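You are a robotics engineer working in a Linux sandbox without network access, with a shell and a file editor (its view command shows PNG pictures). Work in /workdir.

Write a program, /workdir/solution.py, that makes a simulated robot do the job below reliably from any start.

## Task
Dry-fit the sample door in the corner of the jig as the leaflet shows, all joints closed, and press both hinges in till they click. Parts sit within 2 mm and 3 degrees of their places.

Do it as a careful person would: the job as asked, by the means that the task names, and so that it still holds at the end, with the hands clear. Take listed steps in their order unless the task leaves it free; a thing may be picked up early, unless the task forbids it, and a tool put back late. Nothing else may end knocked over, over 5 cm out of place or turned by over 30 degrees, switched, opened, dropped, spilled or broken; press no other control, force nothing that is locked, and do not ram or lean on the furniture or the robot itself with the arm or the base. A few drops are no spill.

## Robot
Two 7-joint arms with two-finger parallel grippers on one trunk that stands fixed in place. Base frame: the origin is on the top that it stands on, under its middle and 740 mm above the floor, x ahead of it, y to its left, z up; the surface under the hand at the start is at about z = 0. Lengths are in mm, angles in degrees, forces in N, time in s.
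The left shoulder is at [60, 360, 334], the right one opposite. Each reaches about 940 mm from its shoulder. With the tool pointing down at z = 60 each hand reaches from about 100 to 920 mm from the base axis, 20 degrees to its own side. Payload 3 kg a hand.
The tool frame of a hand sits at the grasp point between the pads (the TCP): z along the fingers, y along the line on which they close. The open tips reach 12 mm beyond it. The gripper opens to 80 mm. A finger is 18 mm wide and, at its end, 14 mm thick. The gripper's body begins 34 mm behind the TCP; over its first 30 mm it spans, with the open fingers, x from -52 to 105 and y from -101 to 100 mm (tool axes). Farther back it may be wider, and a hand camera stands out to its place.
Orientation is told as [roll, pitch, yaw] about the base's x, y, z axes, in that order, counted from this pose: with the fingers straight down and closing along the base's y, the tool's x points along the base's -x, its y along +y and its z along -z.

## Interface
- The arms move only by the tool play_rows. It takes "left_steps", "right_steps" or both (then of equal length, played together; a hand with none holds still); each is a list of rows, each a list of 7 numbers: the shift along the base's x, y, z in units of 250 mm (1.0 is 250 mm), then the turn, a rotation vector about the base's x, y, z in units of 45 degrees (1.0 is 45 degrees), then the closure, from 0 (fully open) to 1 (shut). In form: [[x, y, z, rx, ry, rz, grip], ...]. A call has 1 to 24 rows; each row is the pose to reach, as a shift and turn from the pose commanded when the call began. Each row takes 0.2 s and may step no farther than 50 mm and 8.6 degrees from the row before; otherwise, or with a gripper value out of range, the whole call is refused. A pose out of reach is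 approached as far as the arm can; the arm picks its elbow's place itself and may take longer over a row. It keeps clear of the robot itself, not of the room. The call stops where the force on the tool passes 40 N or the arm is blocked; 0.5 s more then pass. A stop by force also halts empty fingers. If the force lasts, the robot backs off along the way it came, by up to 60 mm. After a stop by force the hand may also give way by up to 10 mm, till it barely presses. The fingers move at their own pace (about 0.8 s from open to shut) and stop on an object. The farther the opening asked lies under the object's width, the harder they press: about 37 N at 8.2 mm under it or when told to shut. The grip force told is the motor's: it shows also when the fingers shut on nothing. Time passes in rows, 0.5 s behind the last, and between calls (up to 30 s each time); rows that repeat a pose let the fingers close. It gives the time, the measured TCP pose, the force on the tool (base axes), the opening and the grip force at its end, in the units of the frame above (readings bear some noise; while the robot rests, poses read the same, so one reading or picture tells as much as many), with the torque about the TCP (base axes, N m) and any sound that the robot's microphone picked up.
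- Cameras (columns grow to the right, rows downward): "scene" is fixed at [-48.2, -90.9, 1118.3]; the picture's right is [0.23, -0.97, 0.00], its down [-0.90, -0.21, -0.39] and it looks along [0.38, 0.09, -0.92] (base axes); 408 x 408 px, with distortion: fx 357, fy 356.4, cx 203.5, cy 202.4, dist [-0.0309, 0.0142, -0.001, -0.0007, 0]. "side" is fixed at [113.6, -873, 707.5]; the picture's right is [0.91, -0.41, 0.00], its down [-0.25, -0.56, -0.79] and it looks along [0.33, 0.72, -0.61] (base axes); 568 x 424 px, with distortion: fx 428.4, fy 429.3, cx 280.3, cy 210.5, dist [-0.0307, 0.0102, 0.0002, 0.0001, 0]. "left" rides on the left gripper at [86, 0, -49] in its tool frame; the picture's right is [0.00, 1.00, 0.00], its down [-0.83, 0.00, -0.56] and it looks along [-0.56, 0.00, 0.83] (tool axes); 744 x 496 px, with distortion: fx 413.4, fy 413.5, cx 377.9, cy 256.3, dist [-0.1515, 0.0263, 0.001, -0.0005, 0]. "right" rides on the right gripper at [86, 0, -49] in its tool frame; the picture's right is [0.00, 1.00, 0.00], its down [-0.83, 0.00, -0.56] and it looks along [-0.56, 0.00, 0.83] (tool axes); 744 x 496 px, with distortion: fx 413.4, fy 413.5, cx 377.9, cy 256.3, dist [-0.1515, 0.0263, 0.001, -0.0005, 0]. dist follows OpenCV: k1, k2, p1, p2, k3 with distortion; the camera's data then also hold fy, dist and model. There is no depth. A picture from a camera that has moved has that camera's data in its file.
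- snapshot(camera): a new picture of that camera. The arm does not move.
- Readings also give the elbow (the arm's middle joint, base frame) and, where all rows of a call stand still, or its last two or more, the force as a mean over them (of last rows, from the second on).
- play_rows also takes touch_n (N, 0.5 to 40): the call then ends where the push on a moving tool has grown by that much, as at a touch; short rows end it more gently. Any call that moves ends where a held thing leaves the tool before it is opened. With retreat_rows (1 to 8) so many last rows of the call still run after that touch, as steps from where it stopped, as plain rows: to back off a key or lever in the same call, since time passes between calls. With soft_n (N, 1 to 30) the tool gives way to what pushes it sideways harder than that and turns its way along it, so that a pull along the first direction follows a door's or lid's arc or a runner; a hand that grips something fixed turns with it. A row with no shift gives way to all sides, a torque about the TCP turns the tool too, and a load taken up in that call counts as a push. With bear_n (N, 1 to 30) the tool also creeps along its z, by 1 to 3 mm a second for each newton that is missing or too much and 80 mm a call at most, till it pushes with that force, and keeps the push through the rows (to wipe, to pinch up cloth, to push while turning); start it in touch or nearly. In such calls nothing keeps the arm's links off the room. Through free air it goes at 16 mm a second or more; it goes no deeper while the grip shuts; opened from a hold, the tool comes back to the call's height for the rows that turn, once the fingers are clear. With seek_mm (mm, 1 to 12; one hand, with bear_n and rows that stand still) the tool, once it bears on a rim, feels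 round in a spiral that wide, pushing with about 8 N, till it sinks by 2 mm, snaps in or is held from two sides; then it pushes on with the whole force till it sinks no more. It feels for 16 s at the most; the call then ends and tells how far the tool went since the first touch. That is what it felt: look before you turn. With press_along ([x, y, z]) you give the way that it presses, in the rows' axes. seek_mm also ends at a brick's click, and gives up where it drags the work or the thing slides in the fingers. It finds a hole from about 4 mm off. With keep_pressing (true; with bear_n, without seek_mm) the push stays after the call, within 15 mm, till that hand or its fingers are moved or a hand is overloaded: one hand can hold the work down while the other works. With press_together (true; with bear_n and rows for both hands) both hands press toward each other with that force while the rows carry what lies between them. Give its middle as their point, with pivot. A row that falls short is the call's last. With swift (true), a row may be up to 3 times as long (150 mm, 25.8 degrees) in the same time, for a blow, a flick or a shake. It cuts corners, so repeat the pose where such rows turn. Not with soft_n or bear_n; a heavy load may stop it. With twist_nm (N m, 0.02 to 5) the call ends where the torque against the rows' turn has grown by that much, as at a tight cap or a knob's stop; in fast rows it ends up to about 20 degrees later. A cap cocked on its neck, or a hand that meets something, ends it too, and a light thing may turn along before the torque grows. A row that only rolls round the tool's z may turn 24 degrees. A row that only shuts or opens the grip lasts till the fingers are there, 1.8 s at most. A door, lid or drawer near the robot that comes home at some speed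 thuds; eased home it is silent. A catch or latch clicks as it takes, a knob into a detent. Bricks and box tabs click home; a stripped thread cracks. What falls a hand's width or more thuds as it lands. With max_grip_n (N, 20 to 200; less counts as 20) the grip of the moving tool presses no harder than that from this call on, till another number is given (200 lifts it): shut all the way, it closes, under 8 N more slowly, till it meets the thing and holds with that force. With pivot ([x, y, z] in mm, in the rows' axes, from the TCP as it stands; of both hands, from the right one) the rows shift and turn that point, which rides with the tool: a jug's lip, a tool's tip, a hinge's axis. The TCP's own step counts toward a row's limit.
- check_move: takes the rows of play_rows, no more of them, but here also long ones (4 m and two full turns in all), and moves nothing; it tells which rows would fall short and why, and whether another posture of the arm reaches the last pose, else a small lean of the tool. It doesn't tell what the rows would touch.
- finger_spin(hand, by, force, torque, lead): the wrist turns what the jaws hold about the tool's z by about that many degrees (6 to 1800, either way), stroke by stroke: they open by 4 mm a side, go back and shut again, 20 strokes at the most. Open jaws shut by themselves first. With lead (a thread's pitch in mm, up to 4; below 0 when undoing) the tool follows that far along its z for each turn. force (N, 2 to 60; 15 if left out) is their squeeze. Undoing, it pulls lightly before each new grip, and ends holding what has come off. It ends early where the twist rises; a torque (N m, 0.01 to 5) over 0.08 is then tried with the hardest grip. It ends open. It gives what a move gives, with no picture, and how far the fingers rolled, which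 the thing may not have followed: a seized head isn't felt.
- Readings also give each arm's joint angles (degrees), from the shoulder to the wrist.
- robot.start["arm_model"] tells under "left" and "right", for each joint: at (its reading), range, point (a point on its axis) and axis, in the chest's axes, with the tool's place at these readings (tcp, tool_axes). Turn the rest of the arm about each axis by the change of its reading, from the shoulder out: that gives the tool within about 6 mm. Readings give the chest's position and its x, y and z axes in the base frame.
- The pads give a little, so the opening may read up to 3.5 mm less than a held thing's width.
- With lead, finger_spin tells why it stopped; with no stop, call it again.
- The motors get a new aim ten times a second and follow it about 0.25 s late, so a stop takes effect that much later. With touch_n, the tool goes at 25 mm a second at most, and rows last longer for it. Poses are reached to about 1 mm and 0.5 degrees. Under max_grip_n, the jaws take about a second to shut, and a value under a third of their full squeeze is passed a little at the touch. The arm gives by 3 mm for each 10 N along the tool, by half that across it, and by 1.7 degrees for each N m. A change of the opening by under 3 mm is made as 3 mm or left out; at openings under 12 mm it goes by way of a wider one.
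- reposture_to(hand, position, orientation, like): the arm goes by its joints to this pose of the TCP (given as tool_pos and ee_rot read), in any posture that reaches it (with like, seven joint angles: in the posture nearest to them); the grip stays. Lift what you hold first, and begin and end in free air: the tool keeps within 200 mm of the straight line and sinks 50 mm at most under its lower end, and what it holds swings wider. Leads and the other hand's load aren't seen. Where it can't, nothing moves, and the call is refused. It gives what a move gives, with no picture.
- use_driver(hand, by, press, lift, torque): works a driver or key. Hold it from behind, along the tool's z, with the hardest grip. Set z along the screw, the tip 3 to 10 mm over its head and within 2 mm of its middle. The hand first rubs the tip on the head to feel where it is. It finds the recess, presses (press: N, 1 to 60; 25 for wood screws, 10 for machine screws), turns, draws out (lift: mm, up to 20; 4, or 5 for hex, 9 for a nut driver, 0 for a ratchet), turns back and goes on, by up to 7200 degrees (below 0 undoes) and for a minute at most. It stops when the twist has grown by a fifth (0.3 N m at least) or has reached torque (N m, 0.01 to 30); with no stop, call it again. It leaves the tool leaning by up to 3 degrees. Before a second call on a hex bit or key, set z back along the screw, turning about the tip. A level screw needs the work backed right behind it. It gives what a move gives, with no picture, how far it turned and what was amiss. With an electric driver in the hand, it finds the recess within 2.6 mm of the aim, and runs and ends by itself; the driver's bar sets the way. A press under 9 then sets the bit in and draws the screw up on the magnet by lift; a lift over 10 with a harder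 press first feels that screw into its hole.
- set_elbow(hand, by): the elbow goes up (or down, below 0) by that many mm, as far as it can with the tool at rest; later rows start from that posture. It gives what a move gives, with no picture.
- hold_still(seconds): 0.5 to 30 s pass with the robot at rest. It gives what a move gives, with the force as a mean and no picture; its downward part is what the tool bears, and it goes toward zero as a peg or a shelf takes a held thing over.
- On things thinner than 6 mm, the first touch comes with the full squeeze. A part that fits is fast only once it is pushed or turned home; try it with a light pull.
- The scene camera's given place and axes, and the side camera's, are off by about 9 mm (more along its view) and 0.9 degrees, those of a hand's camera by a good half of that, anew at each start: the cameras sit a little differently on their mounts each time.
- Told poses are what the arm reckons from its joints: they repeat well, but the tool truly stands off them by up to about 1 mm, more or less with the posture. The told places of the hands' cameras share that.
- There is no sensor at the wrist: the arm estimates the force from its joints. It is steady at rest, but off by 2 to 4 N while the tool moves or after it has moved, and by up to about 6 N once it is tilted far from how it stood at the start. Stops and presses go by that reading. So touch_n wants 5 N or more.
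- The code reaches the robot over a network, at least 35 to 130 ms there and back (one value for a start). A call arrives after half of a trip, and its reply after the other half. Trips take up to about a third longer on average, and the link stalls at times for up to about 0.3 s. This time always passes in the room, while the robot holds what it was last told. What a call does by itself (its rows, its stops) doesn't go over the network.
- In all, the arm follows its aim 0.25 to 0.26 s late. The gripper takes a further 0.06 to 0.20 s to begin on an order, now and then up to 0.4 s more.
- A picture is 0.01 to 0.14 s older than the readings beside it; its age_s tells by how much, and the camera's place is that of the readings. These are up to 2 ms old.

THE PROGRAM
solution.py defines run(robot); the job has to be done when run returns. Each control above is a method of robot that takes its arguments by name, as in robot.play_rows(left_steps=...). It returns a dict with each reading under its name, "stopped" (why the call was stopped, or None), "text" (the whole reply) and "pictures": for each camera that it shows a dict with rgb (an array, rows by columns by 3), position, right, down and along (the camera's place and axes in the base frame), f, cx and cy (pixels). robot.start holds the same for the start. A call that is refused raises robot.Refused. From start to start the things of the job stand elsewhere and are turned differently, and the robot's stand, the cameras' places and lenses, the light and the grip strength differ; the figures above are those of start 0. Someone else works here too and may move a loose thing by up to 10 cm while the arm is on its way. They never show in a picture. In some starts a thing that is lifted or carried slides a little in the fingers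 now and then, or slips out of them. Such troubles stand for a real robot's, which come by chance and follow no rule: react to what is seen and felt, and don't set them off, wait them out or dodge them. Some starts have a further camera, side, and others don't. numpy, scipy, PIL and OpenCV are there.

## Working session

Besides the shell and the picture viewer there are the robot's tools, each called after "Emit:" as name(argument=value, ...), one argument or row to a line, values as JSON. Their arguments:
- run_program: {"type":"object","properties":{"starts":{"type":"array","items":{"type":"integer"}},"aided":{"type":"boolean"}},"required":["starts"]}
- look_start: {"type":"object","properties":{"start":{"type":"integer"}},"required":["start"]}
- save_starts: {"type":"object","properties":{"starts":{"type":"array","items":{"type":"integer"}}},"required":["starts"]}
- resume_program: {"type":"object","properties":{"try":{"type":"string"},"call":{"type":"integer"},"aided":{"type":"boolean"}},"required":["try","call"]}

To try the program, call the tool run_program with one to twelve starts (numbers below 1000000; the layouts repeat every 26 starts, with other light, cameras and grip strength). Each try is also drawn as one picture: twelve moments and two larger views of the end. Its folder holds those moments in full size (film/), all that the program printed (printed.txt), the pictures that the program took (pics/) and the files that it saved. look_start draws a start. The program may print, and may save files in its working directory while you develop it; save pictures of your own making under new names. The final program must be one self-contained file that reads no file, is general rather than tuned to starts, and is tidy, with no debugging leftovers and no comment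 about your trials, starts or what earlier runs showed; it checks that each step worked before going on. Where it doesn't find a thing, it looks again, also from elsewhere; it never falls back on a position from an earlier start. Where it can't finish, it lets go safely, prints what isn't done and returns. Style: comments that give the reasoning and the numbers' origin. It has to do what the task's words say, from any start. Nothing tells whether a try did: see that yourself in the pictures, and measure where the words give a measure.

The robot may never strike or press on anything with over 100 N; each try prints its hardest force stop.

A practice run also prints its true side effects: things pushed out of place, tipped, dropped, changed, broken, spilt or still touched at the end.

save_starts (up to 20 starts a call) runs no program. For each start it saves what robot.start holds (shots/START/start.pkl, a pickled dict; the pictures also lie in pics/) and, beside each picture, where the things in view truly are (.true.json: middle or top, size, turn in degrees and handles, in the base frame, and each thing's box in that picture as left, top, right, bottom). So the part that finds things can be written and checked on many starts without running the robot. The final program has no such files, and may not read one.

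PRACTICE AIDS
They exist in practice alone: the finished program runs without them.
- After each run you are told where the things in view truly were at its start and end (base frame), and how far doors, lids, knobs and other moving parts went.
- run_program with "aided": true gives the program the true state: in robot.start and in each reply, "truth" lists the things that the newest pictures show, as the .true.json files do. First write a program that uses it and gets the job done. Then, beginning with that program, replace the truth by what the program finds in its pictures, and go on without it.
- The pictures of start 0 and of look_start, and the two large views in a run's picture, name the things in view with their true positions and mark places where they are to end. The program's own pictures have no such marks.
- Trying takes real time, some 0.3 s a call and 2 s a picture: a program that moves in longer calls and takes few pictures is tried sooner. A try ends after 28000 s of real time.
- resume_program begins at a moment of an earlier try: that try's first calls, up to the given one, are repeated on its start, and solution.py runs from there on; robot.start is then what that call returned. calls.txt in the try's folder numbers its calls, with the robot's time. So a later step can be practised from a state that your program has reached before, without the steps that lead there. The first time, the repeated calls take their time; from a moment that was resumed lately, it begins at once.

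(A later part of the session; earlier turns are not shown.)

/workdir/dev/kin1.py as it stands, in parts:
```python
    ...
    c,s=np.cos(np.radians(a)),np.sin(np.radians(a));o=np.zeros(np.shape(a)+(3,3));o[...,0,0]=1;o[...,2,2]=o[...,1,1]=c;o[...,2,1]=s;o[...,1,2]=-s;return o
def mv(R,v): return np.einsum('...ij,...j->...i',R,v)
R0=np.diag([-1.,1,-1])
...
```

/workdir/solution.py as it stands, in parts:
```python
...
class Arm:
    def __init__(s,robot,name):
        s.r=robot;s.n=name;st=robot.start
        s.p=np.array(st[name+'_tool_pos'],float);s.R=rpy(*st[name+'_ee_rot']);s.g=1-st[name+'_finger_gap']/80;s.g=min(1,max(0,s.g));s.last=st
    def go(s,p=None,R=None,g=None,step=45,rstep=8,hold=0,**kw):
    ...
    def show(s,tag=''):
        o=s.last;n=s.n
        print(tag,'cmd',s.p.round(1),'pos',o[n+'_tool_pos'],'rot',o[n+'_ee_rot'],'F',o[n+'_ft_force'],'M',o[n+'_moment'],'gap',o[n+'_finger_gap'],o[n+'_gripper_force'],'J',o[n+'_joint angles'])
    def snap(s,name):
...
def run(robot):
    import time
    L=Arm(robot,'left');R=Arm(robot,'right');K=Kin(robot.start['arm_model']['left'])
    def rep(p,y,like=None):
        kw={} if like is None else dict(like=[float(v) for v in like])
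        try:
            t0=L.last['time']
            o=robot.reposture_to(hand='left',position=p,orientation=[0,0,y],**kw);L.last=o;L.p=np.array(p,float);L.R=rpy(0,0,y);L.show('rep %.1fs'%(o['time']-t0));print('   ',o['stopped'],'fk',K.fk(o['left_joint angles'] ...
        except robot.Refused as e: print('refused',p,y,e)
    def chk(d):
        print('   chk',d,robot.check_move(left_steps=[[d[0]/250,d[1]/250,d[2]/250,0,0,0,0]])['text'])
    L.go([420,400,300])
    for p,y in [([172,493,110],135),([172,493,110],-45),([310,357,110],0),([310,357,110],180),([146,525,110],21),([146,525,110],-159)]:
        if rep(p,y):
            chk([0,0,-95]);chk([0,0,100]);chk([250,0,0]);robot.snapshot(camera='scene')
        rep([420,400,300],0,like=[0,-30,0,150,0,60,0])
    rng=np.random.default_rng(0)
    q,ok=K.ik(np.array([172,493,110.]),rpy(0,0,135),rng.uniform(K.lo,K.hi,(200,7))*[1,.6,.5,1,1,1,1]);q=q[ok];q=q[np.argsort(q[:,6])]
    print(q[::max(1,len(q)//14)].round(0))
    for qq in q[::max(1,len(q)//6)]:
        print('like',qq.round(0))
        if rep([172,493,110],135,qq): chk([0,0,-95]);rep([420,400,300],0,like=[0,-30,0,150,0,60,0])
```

```bash
cd /workdir; cat > dev/p0_head.py <<'E'
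import itertools
import math

import cv2
import numpy as np
from scipy.ndimage import map_coordinates
from scipy.optimize import least_squares
from scipy.spatial.transform import Rotation


class Trouble(Exception):
    """A step did not go as planned; whoever catches it looks again or gives up."""

E
cat > dev/p1_motion.py <<'E'

# ---------------------------------------------------------------------------------------------
# Rotations
# ---------------------------------------------------------------------------------------------

def turn(axis, degrees):
    """Rotation matrix (or a stack of them) about x, y or z (0, 1, 2)."""
    cos, sin = np.cos(np.radians(degrees)), np.sin(np.radians(degrees))
    i, j = (axis + 1) % 3, (axis + 2) % 3
    out = np.zeros(np.shape(degrees) + (3, 3))
    out[..., axis, axis] = 1
    out[..., i, i] = out[..., j, j] = cos
    out[..., j, i], out[..., i, j] = sin, -sin
    return out


def apply(rot, vec):
    return np.einsum("...ij,...j->...i", rot, vec)


def vec(*values):
    return np.array(values, float)


def wrap(degrees, period=360.0):
    return (degrees + period / 2) % period - period / 2


UP = vec(0, 0, 1)
TOOL_DOWN = np.diag([-1.0, 1.0, -1.0])      # the tool's axes at roll = pitch = yaw = 0


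def tool_axes(yaw, pitch=0.0, roll=0.0):
    """The fingers close across the heading `yaw` and the camera looks along it. A positive
    pitch leans the wrist forward along the heading."""
    return turn(2, yaw) @ turn(1, pitch) @ turn(0, roll) @ TOOL_DOWN


class Pose:
    """A rigid placement: origin `p` and axes `R` (columns) in a parent frame."""

    def __init__(self, p, R):
        self.p, self.R = np.array(p, float), np.array(R, float)

    @staticmethod
    def flat(x, y, z, yaw):
        return Pose((x, y, z), turn(2, yaw))

    def __call__(self, points):
        return np.asarray(points, float) @ self.R.T + self.p

    def __mul__(self, other):
        return Pose(self(other.p), self.R @ other.R)

    def inverse(self):
        return Pose(-self.R.T @ self.p, self.R.T)

    def shifted(self, by):
        return Pose(self.p + by, self.R)

    @property
    def yaw(self):
        return math.degrees(math.atan2(self.R[1, 0], self.R[0, 0]))


# ---------------------------------------------------------------------------------------------
# Arms
# ---------------------------------------------------------------------------------------------

# Link vectors with all joints at zero (arm straight up), worked out from robot.start["arm_model"]:
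# shoulder to elbow, elbow to wrist, wrist to TCP. The joints turn about z, y, z, y, z, y, z.
UPPER_ARM, FOREARM, HAND = vec(82.5, 0, 316), vec(-82.5, 0, 384), vec(-88, 0, 207)
TIP = 12.0                                  # the finger tips lie this far beyond the TCP
FINGER_WIDTH, FINGER_THICK = 18.0, 14.0
FULL_GAP = 80.0

# Balls that cover an arm: (link, x, y, z, radius). Links 0 to 3 count from the shoulder, 4 from
# the elbow, 5 from the wrist, 7 from the TCP. The hand's come from the robot's description.
BALLS = np.array([
    (0, 0, 0, -270, 80), (0, -70, 0, -270, 80), (0, 0, 0, -180, 60), (0, 0, 0, -110, 60),
    (1, 0, 62, 0, 62), (1, 0, -62, 0, 62), (1, 0, 0, 0, 60), (2, 0, 0, 90, 60),
    (2, 0, 0, 160, 58), (2, 0, 0, 230, 58), (3, 82, 55, 316, 58), (3, 82, -55, 316, 58),
    (4, -82, 0, 100, 58), (4, -82, 0, 170, 56), (5, 0, 70, -130, 35), (5, 0, -70, -130, 35),
    (5, 0, 70, -70, 40), (5, 0, -70, -70, 40), (5, 0, 60, 0, 52), (5, 0, -60, 0, 52),
    (7, 0, 0, -235, 48), (7, 0, 0, -185, 48), (7, 0, 0, -130, 50), (7, 0, 70, -66, 33),
    (7, 0, -70, -66, 33), (7, 0, 25, -66, 33), (7, 0, -25, -66, 33), (7, 86, 0, -52, 24),
    (7, 55, 0, -85, 18), (7, 0, 46, -14, 12), (7, 0, -46, -14, 12)], float)
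BALL_LINK, BALL_AT, BALL_RADIUS = BALLS[:, 0].astype(int), BALLS[:, 1:4], BALLS[:, 4]
FINGER_BALLS = 2                            # the last two: they are meant to come near things
# The camera post stands on the base's origin, with a thicker foot.
POST = np.array([(10, 0, 60, 75)] + [(0, 0, z, 40) for z in range(150, 900, 60)], float)


class Room:
    """What the arms have to keep off. The robot avoids only itself."""

    def __init__(self):
        self.solids = {}                    # name: convex body as (outward normals, offsets)

    def set_box(self, name, pose, low, high, cuts=()):
        """A box in the frame `pose`, less the half spaces `cuts` (normal, point on the plane)."""
        faces = [(-axis, low) for axis in np.eye(3)] + [(axis, high) for axis in np.eye(3)]
        faces += list(cuts)
        normals = np.array([pose.R @ n / np.linalg.norm(n) for n, _ in faces])
        self.solids[name] = normals, (normals * pose([at for _, at in faces])).sum(1)

    def distance(self, points):
        out = np.full(points.shape[:-1], 500.0)
        for normals, offsets in self.solids.values():
            out = np.minimum(out, (points @ normals.T - offsets).max(-1))
        return out


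class Arm:
    """One arm. Long moves go through planned joint postures, since many parts lie so near a
    shoulder that only a folded wrist reaches them; short ones are straight rows."""

    def __init__(self, robot, name, room):
        self.robot, self.name, self.room = robot, name, room
        self.side = 1 if name == "left" else -1
        self.shoulder = vec(60, 360 * self.side, 334)
        self.signs = vec(-self.side, 1, -self.side, 1, -self.side, 1, -self.side)
        self.low, self.high = np.array(robot.start["arm_model"][name]["range"], float).T
        self.other = None
        self.load = np.zeros((0, 3))        # outline points of what is held, in tool axes
        self.read(robot.start)
        self.aim = self.pose
        self.closure = float(np.clip(1 - self.gap / FULL_GAP, 0, 1))

    def read(self, reply):
        roll, pitch, yaw = reply[self.name + "_ee_rot"]
        self.pose = Pose(reply[self.name + "_tool_pos"], tool_axes(yaw, pitch, roll))
        self.joints = np.array(reply[self.name + "_joint angles"], float)
        self.force = np.array(reply[self.name + "_ft_force"], float)
        self.gap = reply[self.name + "_finger_gap"]
        self.reply = reply

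    # -- kinematics ---------------------------------------------------------------------------

    def frames(self, joints):
        """Axes and origins of the links 0 to 7 for a stack of postures."""
        angles = joints * self.signs
        axes = [np.broadcast_to(np.eye(3), joints.shape[:-1] + (3, 3))]
        for j in range(7):
            axes.append(axes[-1] @ turn(1 if j % 2 else 2, angles[..., j]))
        shoulder = self.shoulder + 0 * joints[..., :3]
        elbow = shoulder + axes[3] @ UPPER_ARM
        wrist = elbow + axes[4] @ FOREARM
        origins = [shoulder] * 4 + [elbow, wrist, wrist, wrist + axes[6] @ HAND]
        return np.stack(axes, -3), np.stack(origins, -2)

    def tool_at(self, joints):
        axes, origins = self.frames(joints)
        return Pose(origins[7], axes[7])

    def balls(self, joints):
        axes, origins = self.frames(joints)
        return origins[..., BALL_LINK, :] + apply(axes[..., BALL_LINK, :, :], BALL_AT)

    def postures(self, pose):
        """All postures that give a pose, NaN where there is none. The last joint is stepped
        through its range; it fixes the wrist point, and the rest follows in closed form, with
        two choices at the wrist and two at the shoulder. A row keeps its meaning between poses."""
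        q7 = np.arange(self.low[6] + 4, self.high[6] - 3, 4.0) * self.signs[6]
        axes6 = pose.R @ turn(2, -q7)
        reach = pose.p - axes6 @ HAND - self.shoulder
        upper, fore = np.linalg.norm(UPPER_ARM), np.linalg.norm(FOREARM)
        kink = math.asin(UPPER_ARM[0] / upper) - math.asin(FOREARM[0] / fore)
        found = []
        with np.errstate(invalid="ignore", divide="ignore"):
            q4 = np.degrees(kink + np.arccos(((reach ** 2).sum(1) - upper ** 2 - fore ** 2)
                                             / (2 * upper * fore)))
            in4 = turn(1, -q4) @ UPPER_ARM + FOREARM
            in6 = apply(axes6.transpose(0, 2, 1), reach)
            spread = np.arccos(in4[:, 2] / np.hypot(in6[:, 0], in6[:, 2]))
            for wrist in (1, -1):
                q6 = wrap(np.degrees(np.arctan2(-in6[:, 0], in6[:, 2]) + wrist * spread) - 90) + 90
                in5 = apply(turn(1, q6), in6)
                q5 = np.degrees(np.arctan2(-in5[:, 1] / in4[:, 0], in5[:, 0] / in4[:, 0]))
                m = axes6 @ turn(1, -q6) @ turn(2, -q5) @ turn(1, -q4)
                for s in (1, -1):
                    first = np.c_[np.arctan2(s * m[:, 1, 2], s * m[:, 0, 2]),
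                                  s * np.arccos(m[:, 2, 2]),
                                  np.arctan2(s * m[:, 2, 1], -s * m[:, 2, 0])]
                    found.append(np.c_[np.degrees(first), q4, q5, q6, q7] * self.signs)
        return np.vstack(found)

    def clearances(self, joints):
        """Free distance to the robot's own parts, and to the table and the room's solids."""
        balls = self.balls(joints)
        near, far, moving = BALL_LINK <= 2, BALL_LINK >= 5, BALL_LINK >= 2
        own = np.linalg.norm(balls[:, near, None] - balls[:, None, far], axis=-1)
        own = (own - BALL_RADIUS[near, None] - BALL_RADIUS[far]).min((1, 2))
        fixed = np.vstack([POST, np.c_[self.other.balls(self.other.joints), BALL_RADIUS]])
        rest = np.linalg.norm(balls[:, moving, None] - fixed[:, :3], axis=-1)
        rest = (rest - BALL_RADIUS[moving, None] - fixed[:, 3]).min((1, 2))
        room = self.room.distance(balls[:, moving]) - BALL_RADIUS[moving]
        table = (balls[:, moving, 2] - BALL_RADIUS[moving])[:, :-FINGER_BALLS]
        return np.minimum(own, rest), np.minimum(room.min(1), table.min(1))

    def strain(self, joints):
        """How awkward postures are: near a joint's end or near a collision; inf if impossible."""
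        margin = np.minimum(joints - self.low, self.high - joints).min(1)
        out = np.full(len(joints), np.inf)
        ok = margin > 2
        if ok.any():
            own, room = self.clearances(joints[ok])
            cost = (np.maximum(0, 1 - margin[ok] / 16) ** 2 * 12
                    + np.maximum(0, 1 - own / 55) ** 2 * 16
                    + np.maximum(0, 1 - room / 25) ** 2 * 10)
            out[ok] = np.where((own > 5) & (room > 3), cost, np.inf)
        return out

    def choices(self, poses):
        """Postures for the first of some nearby poses from which rows reach the others too,
        as (costs, postures), best first."""
        stack = np.stack([self.postures(pose) for pose in poses])
        swing = np.abs(stack - stack[0]).max((0, 2))
        inside = ((stack > self.low + 2) & (stack < self.high - 2)).all((0, 2)) & (swing < 70)
        stack, swing = stack[:, inside], swing[inside]
        first = stack[0]
        cost = np.max([self.strain(joints) for joints in stack], 0)
        # An upright elbow and an unfolded wrist leave rows the most freedom.
        cost += (first[:, 2] / 70) ** 2 + (first[:, 4] / 110) ** 2 + (swing / 50) ** 2
        cost += np.abs(first - self.joints).max(1) / 200
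        order = np.argsort(cost)[:np.isfinite(cost).sum()]
        return cost[order], first[order]

    def cost(self, poses):
        costs, _ = self.choices(poses)
        return costs[0] if len(costs) else np.inf

    # -- long moves ---------------------------------------------------------------------------

    def leg_costs(self, starts, ends, floor, steps=14):
        """Costs of straight joint moves. Finger tips and load stay above `floor`; with a load
        a low way is the better one, so that a slip is a short fall."""
        share = np.linspace(0, 1, steps)[None, :, None]
        joints = (starts[:, None] * (1 - share) + ends[:, None] * share).reshape(-1, 7)
        own, room = self.clearances(joints)
        axes, origins = self.frames(joints)
        outline = np.vstack([self.load, [(0, 50, TIP), (0, -50, TIP)]])
        points = origins[:, 7, None] + outline @ axes[:, 7].transpose(0, 2, 1)
        height = points[..., 2].min(1)
        room = np.minimum(room, self.room.distance(points).min(1))
        if len(self.load):
            fixed = np.vstack([POST] + [np.c_[arm.balls(arm.joints), BALL_RADIUS][part]
                                        for arm, part in ((self, BALL_LINK == 0),
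                                                          (self.other, slice(None)))])
            apart = np.linalg.norm(points[:, :, None] - fixed[:, :3], axis=-1) - fixed[:, 3]
            room = np.minimum(room, apart.min((1, 2)))
        own, room, height = (v.reshape(len(starts), steps) for v in (own, room, height))
        tight = np.maximum(0, 1 - own / 40) ** 2 * 8 + np.maximum(0, 1 - room / 30) ** 2 * 12
        cost = np.abs(ends - starts).max(1) / 100 + tight.mean(1)
        if len(self.load):
            lean = np.degrees(np.arccos(np.clip(axes[:, 7, 2] @ self.pose.R[2], -1, 1)))
            cost += height.mean(1) / 60 + lean.reshape(-1, steps).mean(1) / 30
        free = (own.min(1) > 3) & (room.min(1) > 2) & (height.min(1) >= floor)
        return np.where(free, cost, np.inf)

    def route(self, goal, floor, tries):
        """Postures to pass on the way to `goal`: none, or up to two drawn at random."""
        start = self.joints
        direct = self.leg_costs(start[None], goal[None], floor, 40)[0]
        rng = np.random.default_rng(tries)
        if tries == 0 and np.isfinite(direct) and (direct < 2.5 or not len(self.load)):
            return [goal]
        best, way = (direct if tries == 0 else np.inf), [goal]
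        for scatter in (8, 20, 40):
            share = rng.uniform(0, 1, (160, 1))
            vias = start + share * (goal - start) + rng.normal(0, scatter, (160, 7))
            vias = np.clip(vias, self.low + 5, self.high - 5)
            out = self.leg_costs(np.tile(start, (160, 1)), vias, floor)
            back = self.leg_costs(vias, np.tile(goal, (160, 1)), floor)
            options = [((out[i] + back[i]) * 0.7, [vias[i]]) for i in range(160)]
            if not np.isfinite(out + back).any():
                pairs = list(itertools.product(np.argsort(out)[:12], np.argsort(back)[:12]))
                middle = self.leg_costs(*(vias[list(k)] for k in zip(*pairs)), floor)
                options = [(out[i] + m + back[j], [vias[i], vias[j]])
                           for (i, j), m in zip(pairs, middle)]
            for cost, stops in sorted(options, key=lambda option: option[0])[:5]:
                chain = np.array([start, *stops, goal])
                if cost < best and np.isfinite(self.leg_costs(chain[:-1], chain[1:], floor, 40)).all():
                    best, way = cost, stops + [goal]
            if np.isfinite(best):
                return way
        return None

    def travel(self, poses, floor=45.0):
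        """Go to the first of `poses`, in a posture that suits the others too. The joint path is
        sent in short pieces, so that the robot has no room to choose a way of its own."""
        outline = np.vstack([self.load, [(0, 50, TIP), (0, -50, TIP)]])
        shunned = []
        for tries in range(6):
            _, goals = self.choices(poses)
            goals = [g for g in goals if all(np.abs(g - bad).max() > 20 for bad in shunned)]
            if not goals:
                break
            lowest = min(floor, self.pose(outline)[:, 2].min() - 3, poses[0](outline)[:, 2].min() - 3)
            way = self.route(goals[0], lowest, tries)
            try:
                for stop in way or ():
                    start = self.joints
                    pieces = max(1, math.ceil(np.abs(stop - start).max() / 45))
                    for k in range(1, pieces + 1):
                        self.reposture(start + (stop - start) * k / pieces)
                if way:
                    return
            except self.robot.Refused:
                if tries % 2 == 0:
                    continue
            shunned.append(goals[0])
        raise Trouble(f"the {self.name} arm finds no way to {poses[0].p.round()}")

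    def reposture(self, joints):
        pose = self.tool_at(joints)
        angles = Rotation.from_matrix(pose.R @ TOOL_DOWN).as_euler("xyz", degrees=True)
        reply = self.robot.reposture_to(hand=self.name, position=pose.p.tolist(),
                                        orientation=angles.tolist(), like=joints.tolist())
        self.read(reply)
        self.aim = self.pose if reply["stopped"] else pose
        if reply["stopped"]:
            raise Trouble(f"the {self.name} arm was stopped: {reply['stopped']}")

    # -- short moves --------------------------------------------------------------------------

    def play(self, rows, **options):
        rows = [[float(v) for v in row] + [self.closure] for row in rows]
        self.read(self.robot.play_rows(**{self.name + "_steps": rows}, **options))
        return self.reply["stopped"]

    def move(self, goal, step=20.0, settle=0, **options):
        """A straight move, `step` mm a row, then `settle` rows at rest. Returns why it was
        stopped, or None."""
        while True:
            shift = goal.p - self.aim.p
            twist = Rotation.from_matrix(goal.R @ self.aim.R.T).as_rotvec(degrees=True)
            total = max(1, math.ceil(max(np.linalg.norm(shift) / step, np.linalg.norm(twist) / 6)))
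            count = min(total, 24 - settle)
            rows = [np.r_[shift / 250, twist / 45] * k / total for k in range(1, count + 1)]
            stopped = self.play(rows + [rows[-1]] * (settle if count == total else 0), **options)
            part = Rotation.from_rotvec(twist * count / total, degrees=True).as_matrix()
            self.aim = Pose(self.aim.p + shift * count / total, part @ self.aim.R)
            if not stopped and "short" in self.reply["text"]:
                stopped = "out of reach"
            if stopped:
                self.aim = self.pose
            if stopped or count == total:
                return stopped

    def go(self, goal, step=20.0, **options):
        """A straight move through what should be free air."""
        stopped = self.move(goal, step, **options)
        if stopped:
            raise Trouble(f"the {self.name} hand was stopped near {self.pose.p.round()}: {stopped}")

    def set_gap(self, gap, **options):
        self.closure = float(np.clip(1 - gap / FULL_GAP, 0, 1))
        if self.play([np.zeros(6)] * 2, **options):
            self.aim = self.pose

E
cat > dev/dbg.py <<'E'

import pickle, time
def show(a,tag=''):
    o=a.reply;n=a.name
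    print(tag,'t%.0f'%o['time'],'aim',a.aim.p.round(1),'d',(a.pose.p-a.aim.p).round(1),'rot',o[n+'_ee_rot'],'F',o[n+'_ft_force'],'gap',o[n+'_finger_gap'],'J',a.joints.round().astype(int).tolist(),o['stopped'] or '',o.get('sound',''))
def dsnap(a,name):
    o=a.robot.snapshot(camera=a.name);pic=o['pictures'][a.name]
    pickle.dump((pic,{k:v for k,v in o.items() if k!='pictures'}),open(name+'.pkl','wb'));cv2.imwrite(name+'.png',pic['rgb'][...,::-1]);return o
def lookpose(t,d,tilt,yaw):
    R=tool_axes(yaw,34-tilt);return Pose(vec(*t)-R@vec(-.562,0,.827)*d-R@vec(86,0,-49),R)
E
cat > /tmp/main.py <<'E'
def run(robot):
    room=Room();L=Arm(robot,'left',room);R=Arm(robot,'right',room);L.other=R;R.other=L
    jig=Pose.flat(500.4,109.8,0,180)
    for A in (L,R): A.go(A.aim.shifted(UP*(400-A.aim.p[2])),40)
    room.set_box('leaflet',jig,(-250,-70,0),(-38,385,275),[((2,0,1),(-38,0,0))])
    k=0
    def look(A,t,d,tilt,yaw):
        nonlocal k
        try:
            t0=time.time();A.travel([lookpose(t,d,tilt,yaw)],floor=60);show(A,'%d %.1f'%(k,time.time()-t0));dsnap(A,f'{A.name[0]}{k:02d}')
        except Trouble as e: print(k,e)
        k+=1
    R.travel([Pose((330,-600,400),tool_axes(-40))])
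    for a in [([370,-50,10],380,20,0),([370,-50,10],380,34,-90),([370,-50,10],380,34,-45),([370,-50,10],330,34,90),([370,-50,10],300,34,-135),
      ([390,382,10],150,60,30),([530,382,10],150,60,180),([530,382,10],150,55,120),([460,382,10],170,15,0),([460,382,10],170,15,180),([520,303,10],150,62,180),([520,290,10],150,55,110),([430,184,10],170,15,0),([430,184,10],150,40,90),([487,184,10],150,55,170),([640,150,100],300,60,-90)]: look(L,*a)
    L.travel([Pose((330,600,400),tool_axes(40))])
    for a in [([601,-446,15],170,34,0),([601,-446,15],150,55,-38),([601,-446,15],150,55,52),([601,-446,15],180,5,-38),([601,-446,15],150,50,-128),([601,-446,15],150,55,142),([601,-446,15],150,40,100),([601,-446,15],150,40,-80),([640,-260,100],330,60,90),([640,-260,100],330,50,130),([750,-450,100],400,50,0),([750,-550,100],400,50,-40)]: look(R,*a)
    R.travel([Pose((400,-100,200),tool_axes(0))])
    look(L,[400,-100,240],230,75,-90)
    R.travel([Pose((400,-100,200),tool_axes(90))]);dsnap(L,'g1');R.set_gap(0);show(R);dsnap(L,'g2')
    R.travel([Pose((400,-100,200),tool_axes(-90))]);dsnap(L,'g3')
E
cat dev/p0_head.py dev/p1_motion.py dev/dbg.py /tmp/main.py > solution.py
```

```text
(no output)
```

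Emit:
run_program(
  starts=[0],
  aided=true,
)

```text
start 0: the program ran to its end; ended at 192 s after 135 calls; force stops 0; side effects: none; picture: runs/007_start0/film.png
truly, at the start (base frame, mm): bored stile middle [335.0, 184.0, 10.0], turned -1.0 degrees; door rail middle [240.0, 395.0, 10.0], turned -6.0 degrees; door rail middle [460.0, 382.0, 10.0], turned 0.0 degrees; plain stile middle [380.0, 303.0, 10.0], turned 0.0 degrees; beaded slat middle [265.0, -380.0, 15.0], turned -92.0 degrees; beaded slat middle [335.0, -385.0, 15.0], turned -93.0 degrees; beaded slat middle [405.0, -386.0, 15.0], turned -92.0 degrees; beaded slat middle [475.0, -391.0, 15.0], turned -93.0 degrees; cup hinge middle [623.0, -334.0, 9.0], turned -67.0 degrees; cup hinge middle [601.0, -446.0, 9.0], turned 142.0 degrees; leaflet middle [642.0, -49.0, 133.0], turned -90.0 degrees; slat rest middle [370.0, -384.0, 6.0], turned -93.0 degrees; toe kick clip middle [495.0, -621.0, 14.0], turned -96.0 degrees; leg mount middle [387.0, -622.0, 28.0], turned 0.0 degrees; toe kick clip middle [496.0, -702.0, 14.0], turned -82.0 degrees; leg mount middle [387.0, -702.0, 28.0], turned 0.0 degrees
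truly, at the end (base frame, mm): bored stile middle [335.0, 184.0, 10.0], turned -1.0 degrees; door rail middle [240.0, 395.0, 10.0], turned -6.0 degrees; door rail middle [460.0, 382.0, 10.0], turned 0.0 degrees; plain stile middle [380.0, 303.0, 10.0], turned 0.0 degrees; beaded slat middle [265.0, -380.0, 15.0], turned -92.0 degrees; beaded slat middle [335.0, -385.0, 15.0], turned -93.0 degrees; beaded slat middle [405.0, -386.0, 15.0], turned -92.0 degrees; beaded slat middle [475.0, -391.0, 15.0], turned -93.0 degrees; cup hinge middle [623.0, -334.0, 9.0], turned -67.0 degrees; cup hinge middle [601.0, -446.0, 9.0], turned 142.0 degrees; leaflet middle [642.0, -49.0, 133.0], turned -90.0 degrees; slat rest middle [370.0, -384.0, 6.0], turned -93.0 degrees
truly, parts that move: palm sander switch turns from 0 (shut) to 50 (open) degrees: -0 at the start, -0 to -0 on the way, -0 at the end; sander pad turns from 0 (shut) to 360 (open) degrees: -0 at the start, -0 to -0 on the way, -0 at the end; laser measure read button slides from 0 (shut) to 3 (open) mm: -0 at the start, -0 to -0 on the way, -0 at the end
9. 266.  81.]
12 5.8 t83 aim [450.8 184.   99.7] d [-0.4 -0.8 -0.3] rot [0.1, 18.9, -0.1] F [1.3, 0.4, -1.6] gap 80.0 J [22, 13, 0, 138, 10, 46, 15]  
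13 3.3 t88 aim [430.  177.8  84.8] d [-0.1 -0.1 -0.4] rot [0.1, -6.0, 90.0] F [-0.1, -0.1, -1.0] gap 80.0 J [85, 17, -52, 151, 21, 23, 104]  
14 the left arm finds no way to [512. 180.  81.]
15 5.3 t98 aim [640.  311.5 242.7] d [-0.8 -0.  -0.1] rot [-0.2, -26.1, -89.9] F [0.3, -1.9, -0.2] gap 80.0 J [-15, 13, 14, 117, 29, 54, -109]  
16 2.4 t107 aim [ 591.5 -446.   106.6] d [-0.3  0.2  0. ] rot [-0.2, 0.0, -0.2] F [-0.1, -1.7, 0.0] gap 80.0 J [-10, 20, 1, 130, -1, 30, -8]  
17 1.1 t109 aim [ 581.1 -430.4   85.7] d [ 0.  -0.4  0.2] rot [0.0, -20.8, -38.0] F [-0.6, 0.0, 2.0] gap 80.0 J [30, 25, -32, 142, 9, 0, 31]  
18 4.4 t116 aim [ 585.4 -465.9   85.7] d [-0.4  0.2 -0.3] rot [-0.1, -21.1, 52.1] F [-0.1, -1.8, 1.4] gap 80.0 J [-30, 23, 18, 133, 38, 21, -102]  
19 3.1 t121 aim [ 628.7 -467.6  109.7] d [-0.3 -0.3 -0.6] rot [0.0, 29.1, -38.0] F [1.0, -0.8, 0.2] gap 80.0 J [-16, 37, 2, 96, 10, 74, 19]  
20 3.2 t126 aim [ 612.7 -431.    87.6] d [ 0.2  0.3 -0.3] rot [-0.2, -16.1, -127.8] F [-0.1, -2.1, 0.4] gap 80.0 J [50, 47, -56, 117, 34, 50, 103]  
21 7.3 t139 aim [ 620.9 -461.6   85.7] d [ 0.2  0.2 -0.1] rot [0.1, -20.9, 142.1] F [1.1, -0.1, 0.0] gap 80.0 J [-21, 34, 9, 106, 4, 59, -157]  
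22 1.0 t141 aim [ 602.1 -452.1   89.8] d [ 0.2 -0.  -0.1] rot [0.0, -6.2, 99.9] F [0.5, -1.0, 0.5] gap 80.0 J [-6, 24, -4, 125, 13, 34, -121]  
23 5.3 t150 aim [ 599.9 -439.9   89.8] d [ 0.2 -0.1 -0. ] rot [-0.1, -6.0, -80.0] F [0.5, -1.3, 0.4] gap 80.0 J [1, 23, -8, 129, -6, 27, 78]  
24 5.5 t159 aim [ 640.  -447.5  257.6] d [-0.4  0.2 -0.1] rot [0.2, -25.9, 89.9] F [0.7, -1.1, 0.0] gap 80.0 J [-32, 16, 18, 111, 23, 63, -116]  
25 1.5 t162 aim [ 741.1 -380.5  287.8] d [-0.9 -1.   0.4] rot [-0.2, -15.9, 130.0] F [-0.3, -1.0, -0.8] gap 80.0 J [-7, 34, 3, 76, 10, 82, -137]  
26 4.1 t168 aim [ 538.9 -450.   332.6] d [-0.1  0.5  0.4] rot [0.0, -15.9, 0.1] F [-0.7, -1.6, 2.2] gap 80.0 J [-19, -18, 8, 142, 8, 40, -17]  
27 1.9 t171 aim [ 588.3 -414.3  332.6] d [ 0.8  0.  -0.6] rot [0.0, -16.0, -40.2] F [-1.2, -1.0, 1.2] gap 80.0 J [-16, -9, 12, 132, -11, 44, 43]  
28 3.6 t179 aim [400.   25.3 318.2] d [ 0.2 -0.4 -0.2] rot [-0.3, -40.8, -89.8] F [-0.6, 0.3, 0.4] gap 80.0 J [46, -19, -7, 148, 55, 35, -93]  
 t185 aim [ 400. -100.  200.] d [0.5 0.6 0.2] rot [0.1, -0.2, 89.9] F [0.3, -1.6, 1.8] gap 0.0 J [34, -8, 3, 150, 1, 38, -53]
```

```bash
cd /workdir/runs/007_start0; cut -c1-60 printed.txt | head -12; cat > /workdir/dev/mont.py <<'E'
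import cv2,numpy as np,sys
def mont(ns,cols,crop=None,f=1,out='/tmp/l.png',gain=1):
    ims=[]
    for n in ns:
        im=cv2.imread(n if n.endswith('.png') else n+'.png')
        if im is None: continue
        if im.shape[1]==744: im=im[::-1,::-1]
        if crop: im=im[crop[0]:crop[1],crop[2]:crop[3]]
        im=cv2.resize(np.ascontiguousarray(im),None,fx=f,fy=f,interpolation=cv2.INTER_CUBIC if f>1 else cv2.INTER_AREA)
        if gain!=1: im=(255*(im/255.)**(1/gain)).astype(np.uint8)
        ims.append(cv2.putText(im,n[-16:],(5,20),0,.6,(0,255,0),2))
    ims+=[ims[0]*0]*(-len(ims)%cols)
    cv2.imwrite(out,np.vstack([np.hstack(ims[i:i+cols]) for i in range(0,len(ims),cols)]))
E
PYTHONPATH=/workdir/dev python3 -c "
from mont import *
mont(['l%02d'%i for i in range(5,14)],4,(100,400,180,560),1.1,gain=1.3)
mont(['r%02d'%i for i in range(16,24)],4,(100,400,200,540),1.3,'/tmp/l2.png',gain=1.3)
mont(['l15','r24','r25','r26','r27','l28','g1','g2','g3'],3,None,.7,'/tmp/l3.png')
"
```

```text
0 1.3 t7 aim [310.4 -50.  298.2] d [ 1.3  0.9 -0.3] rot [0.0
1 3.1 t13 aim [370.   77.6 275.3] d [ 0.1  0.4 -0.3] rot [0.
2 1.5 t16 aim [279.8  40.2 275.3] d [0.3 0.1 0.3] rot [0.0, 
3 5.0 t25 aim [ 370.  -149.5  233.9] d [ 0.1 -0.4 -0.1] rot 
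4 2.9 t30 aim [428.4   8.4 209.1] d [ 0.2  0.3 -0.2] rot [0.
5 4.6 t37 aim [362.8 366.3  78.2] d [-0.6 -0.2 -0.2] rot [0.
6 4.2 t44 aim [561.4 382.   78.2] d [ 0.4  0.  -0.2] rot [0.
7 2.6 t48 aim [542.7 360.1  80.7] d [-0.1 -0.4 -0.1] rot [-0
8 5.7 t58 aim [480.8 382.   99.7] d [ 0.2 -0.2 -0.6] rot [0.
9 3.1 t63 aim [439.2 382.   99.7] d [-0.1 -0.3  0.7] rot [-0
10 6.7 t74 aim [553.7 303.   77.1] d [-0.   0.   0.2] rot [0
11 the left arm finds no way to [529. 266.  81.]Traceback (most recent call last):
  File "<string>", line 2, in <module>
    from mont import *
  File "/workdir/dev/mont.py", line 1, in <module>
    import cv2,numpy as np,sys
ModuleNotFoundError: No module named 'cv2'
```

View /tmp/l.png

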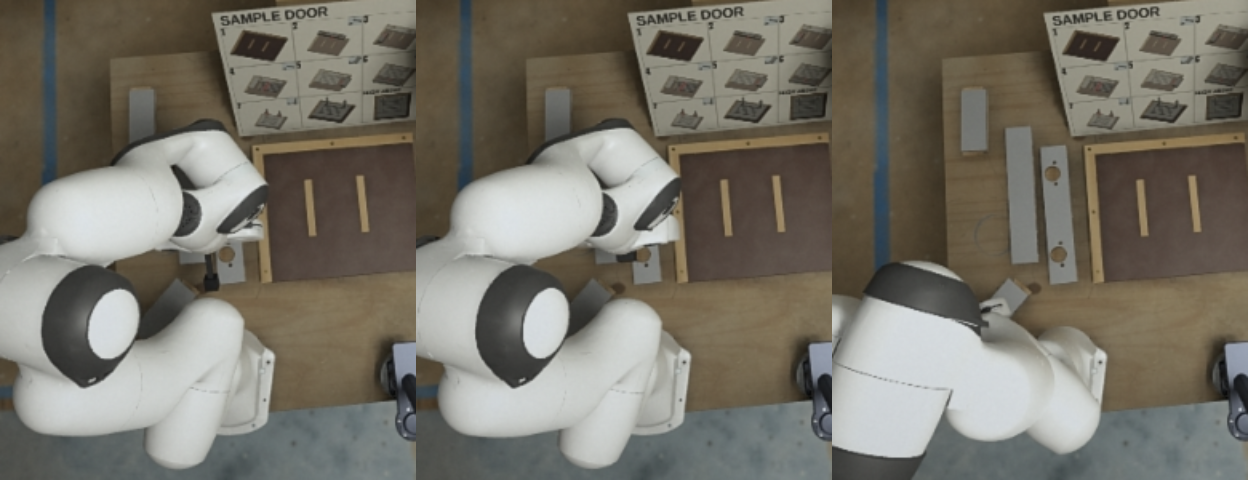

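View /tmp/l2.png

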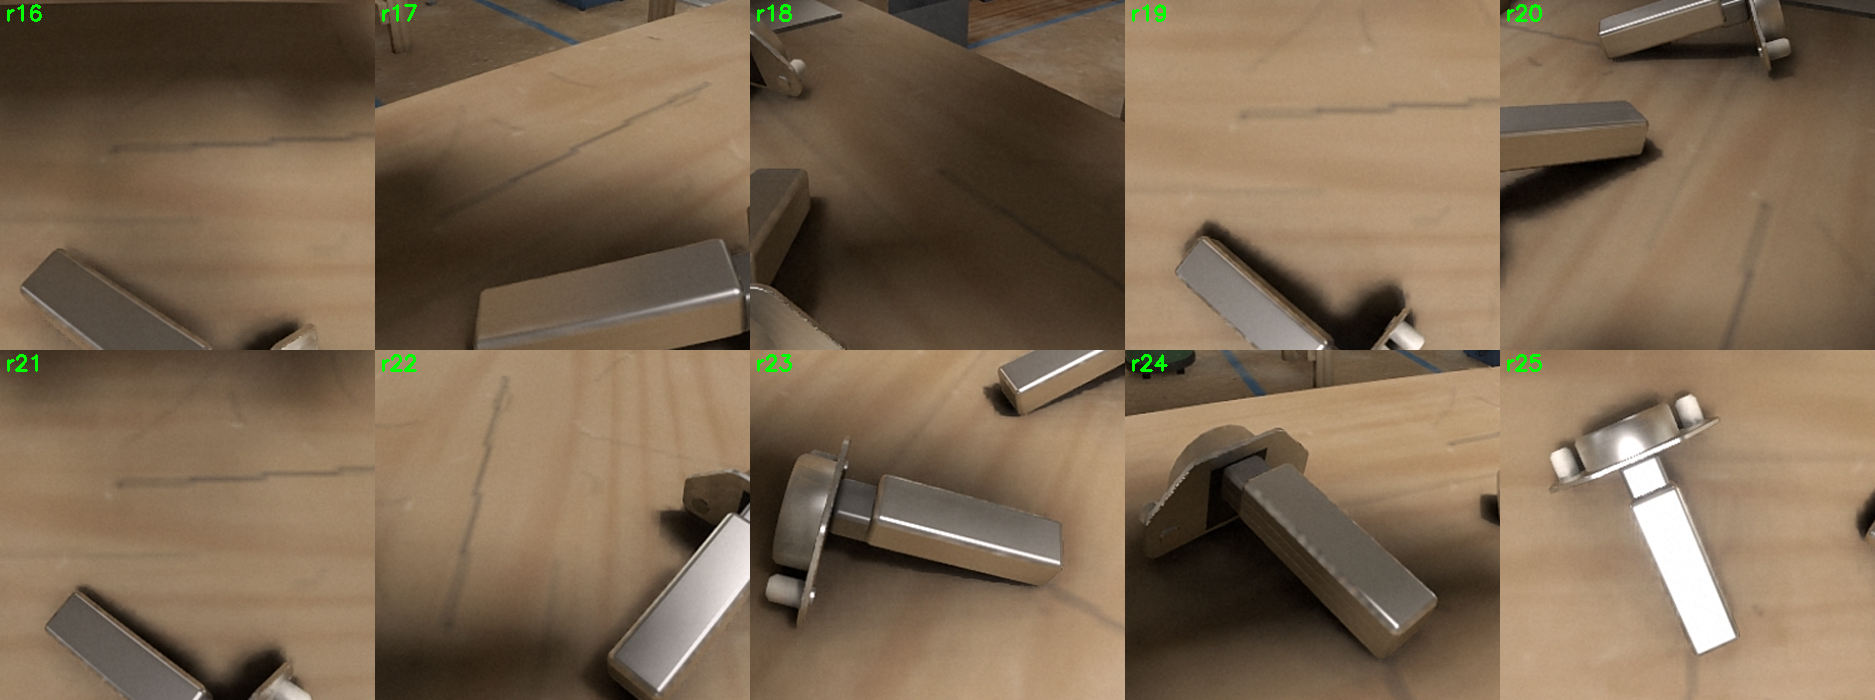

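View /tmp/l3.png

```text
The path /tmp/l3.png does not exist. Please provide a valid path.
```

```bash
cd /workdir/runs/007_start0; PYTHONPATH=$PYTHONPATH:/workdir/dev python3 -c "
from mont import *
mont(['l%02d'%i for i in range(5,14)],4,(100,400,180,560),1.1,gain=1.3)
mont(['r%02d'%i for i in range(16,24)],4,(100,400,200,540),1.3,'/tmp/l2.png',gain=1.3)
mont(['l15','r24','r25','r26','r27','l28','g1','g2','g3'],3,None,.7,'/tmp/l3.png')
" && echo ok
```

```text
ok[ WARN:0@0.067] global loadsave.cpp:275 findDecoder imread_('l11.png'): can't open/read file: check file path/integrity
```

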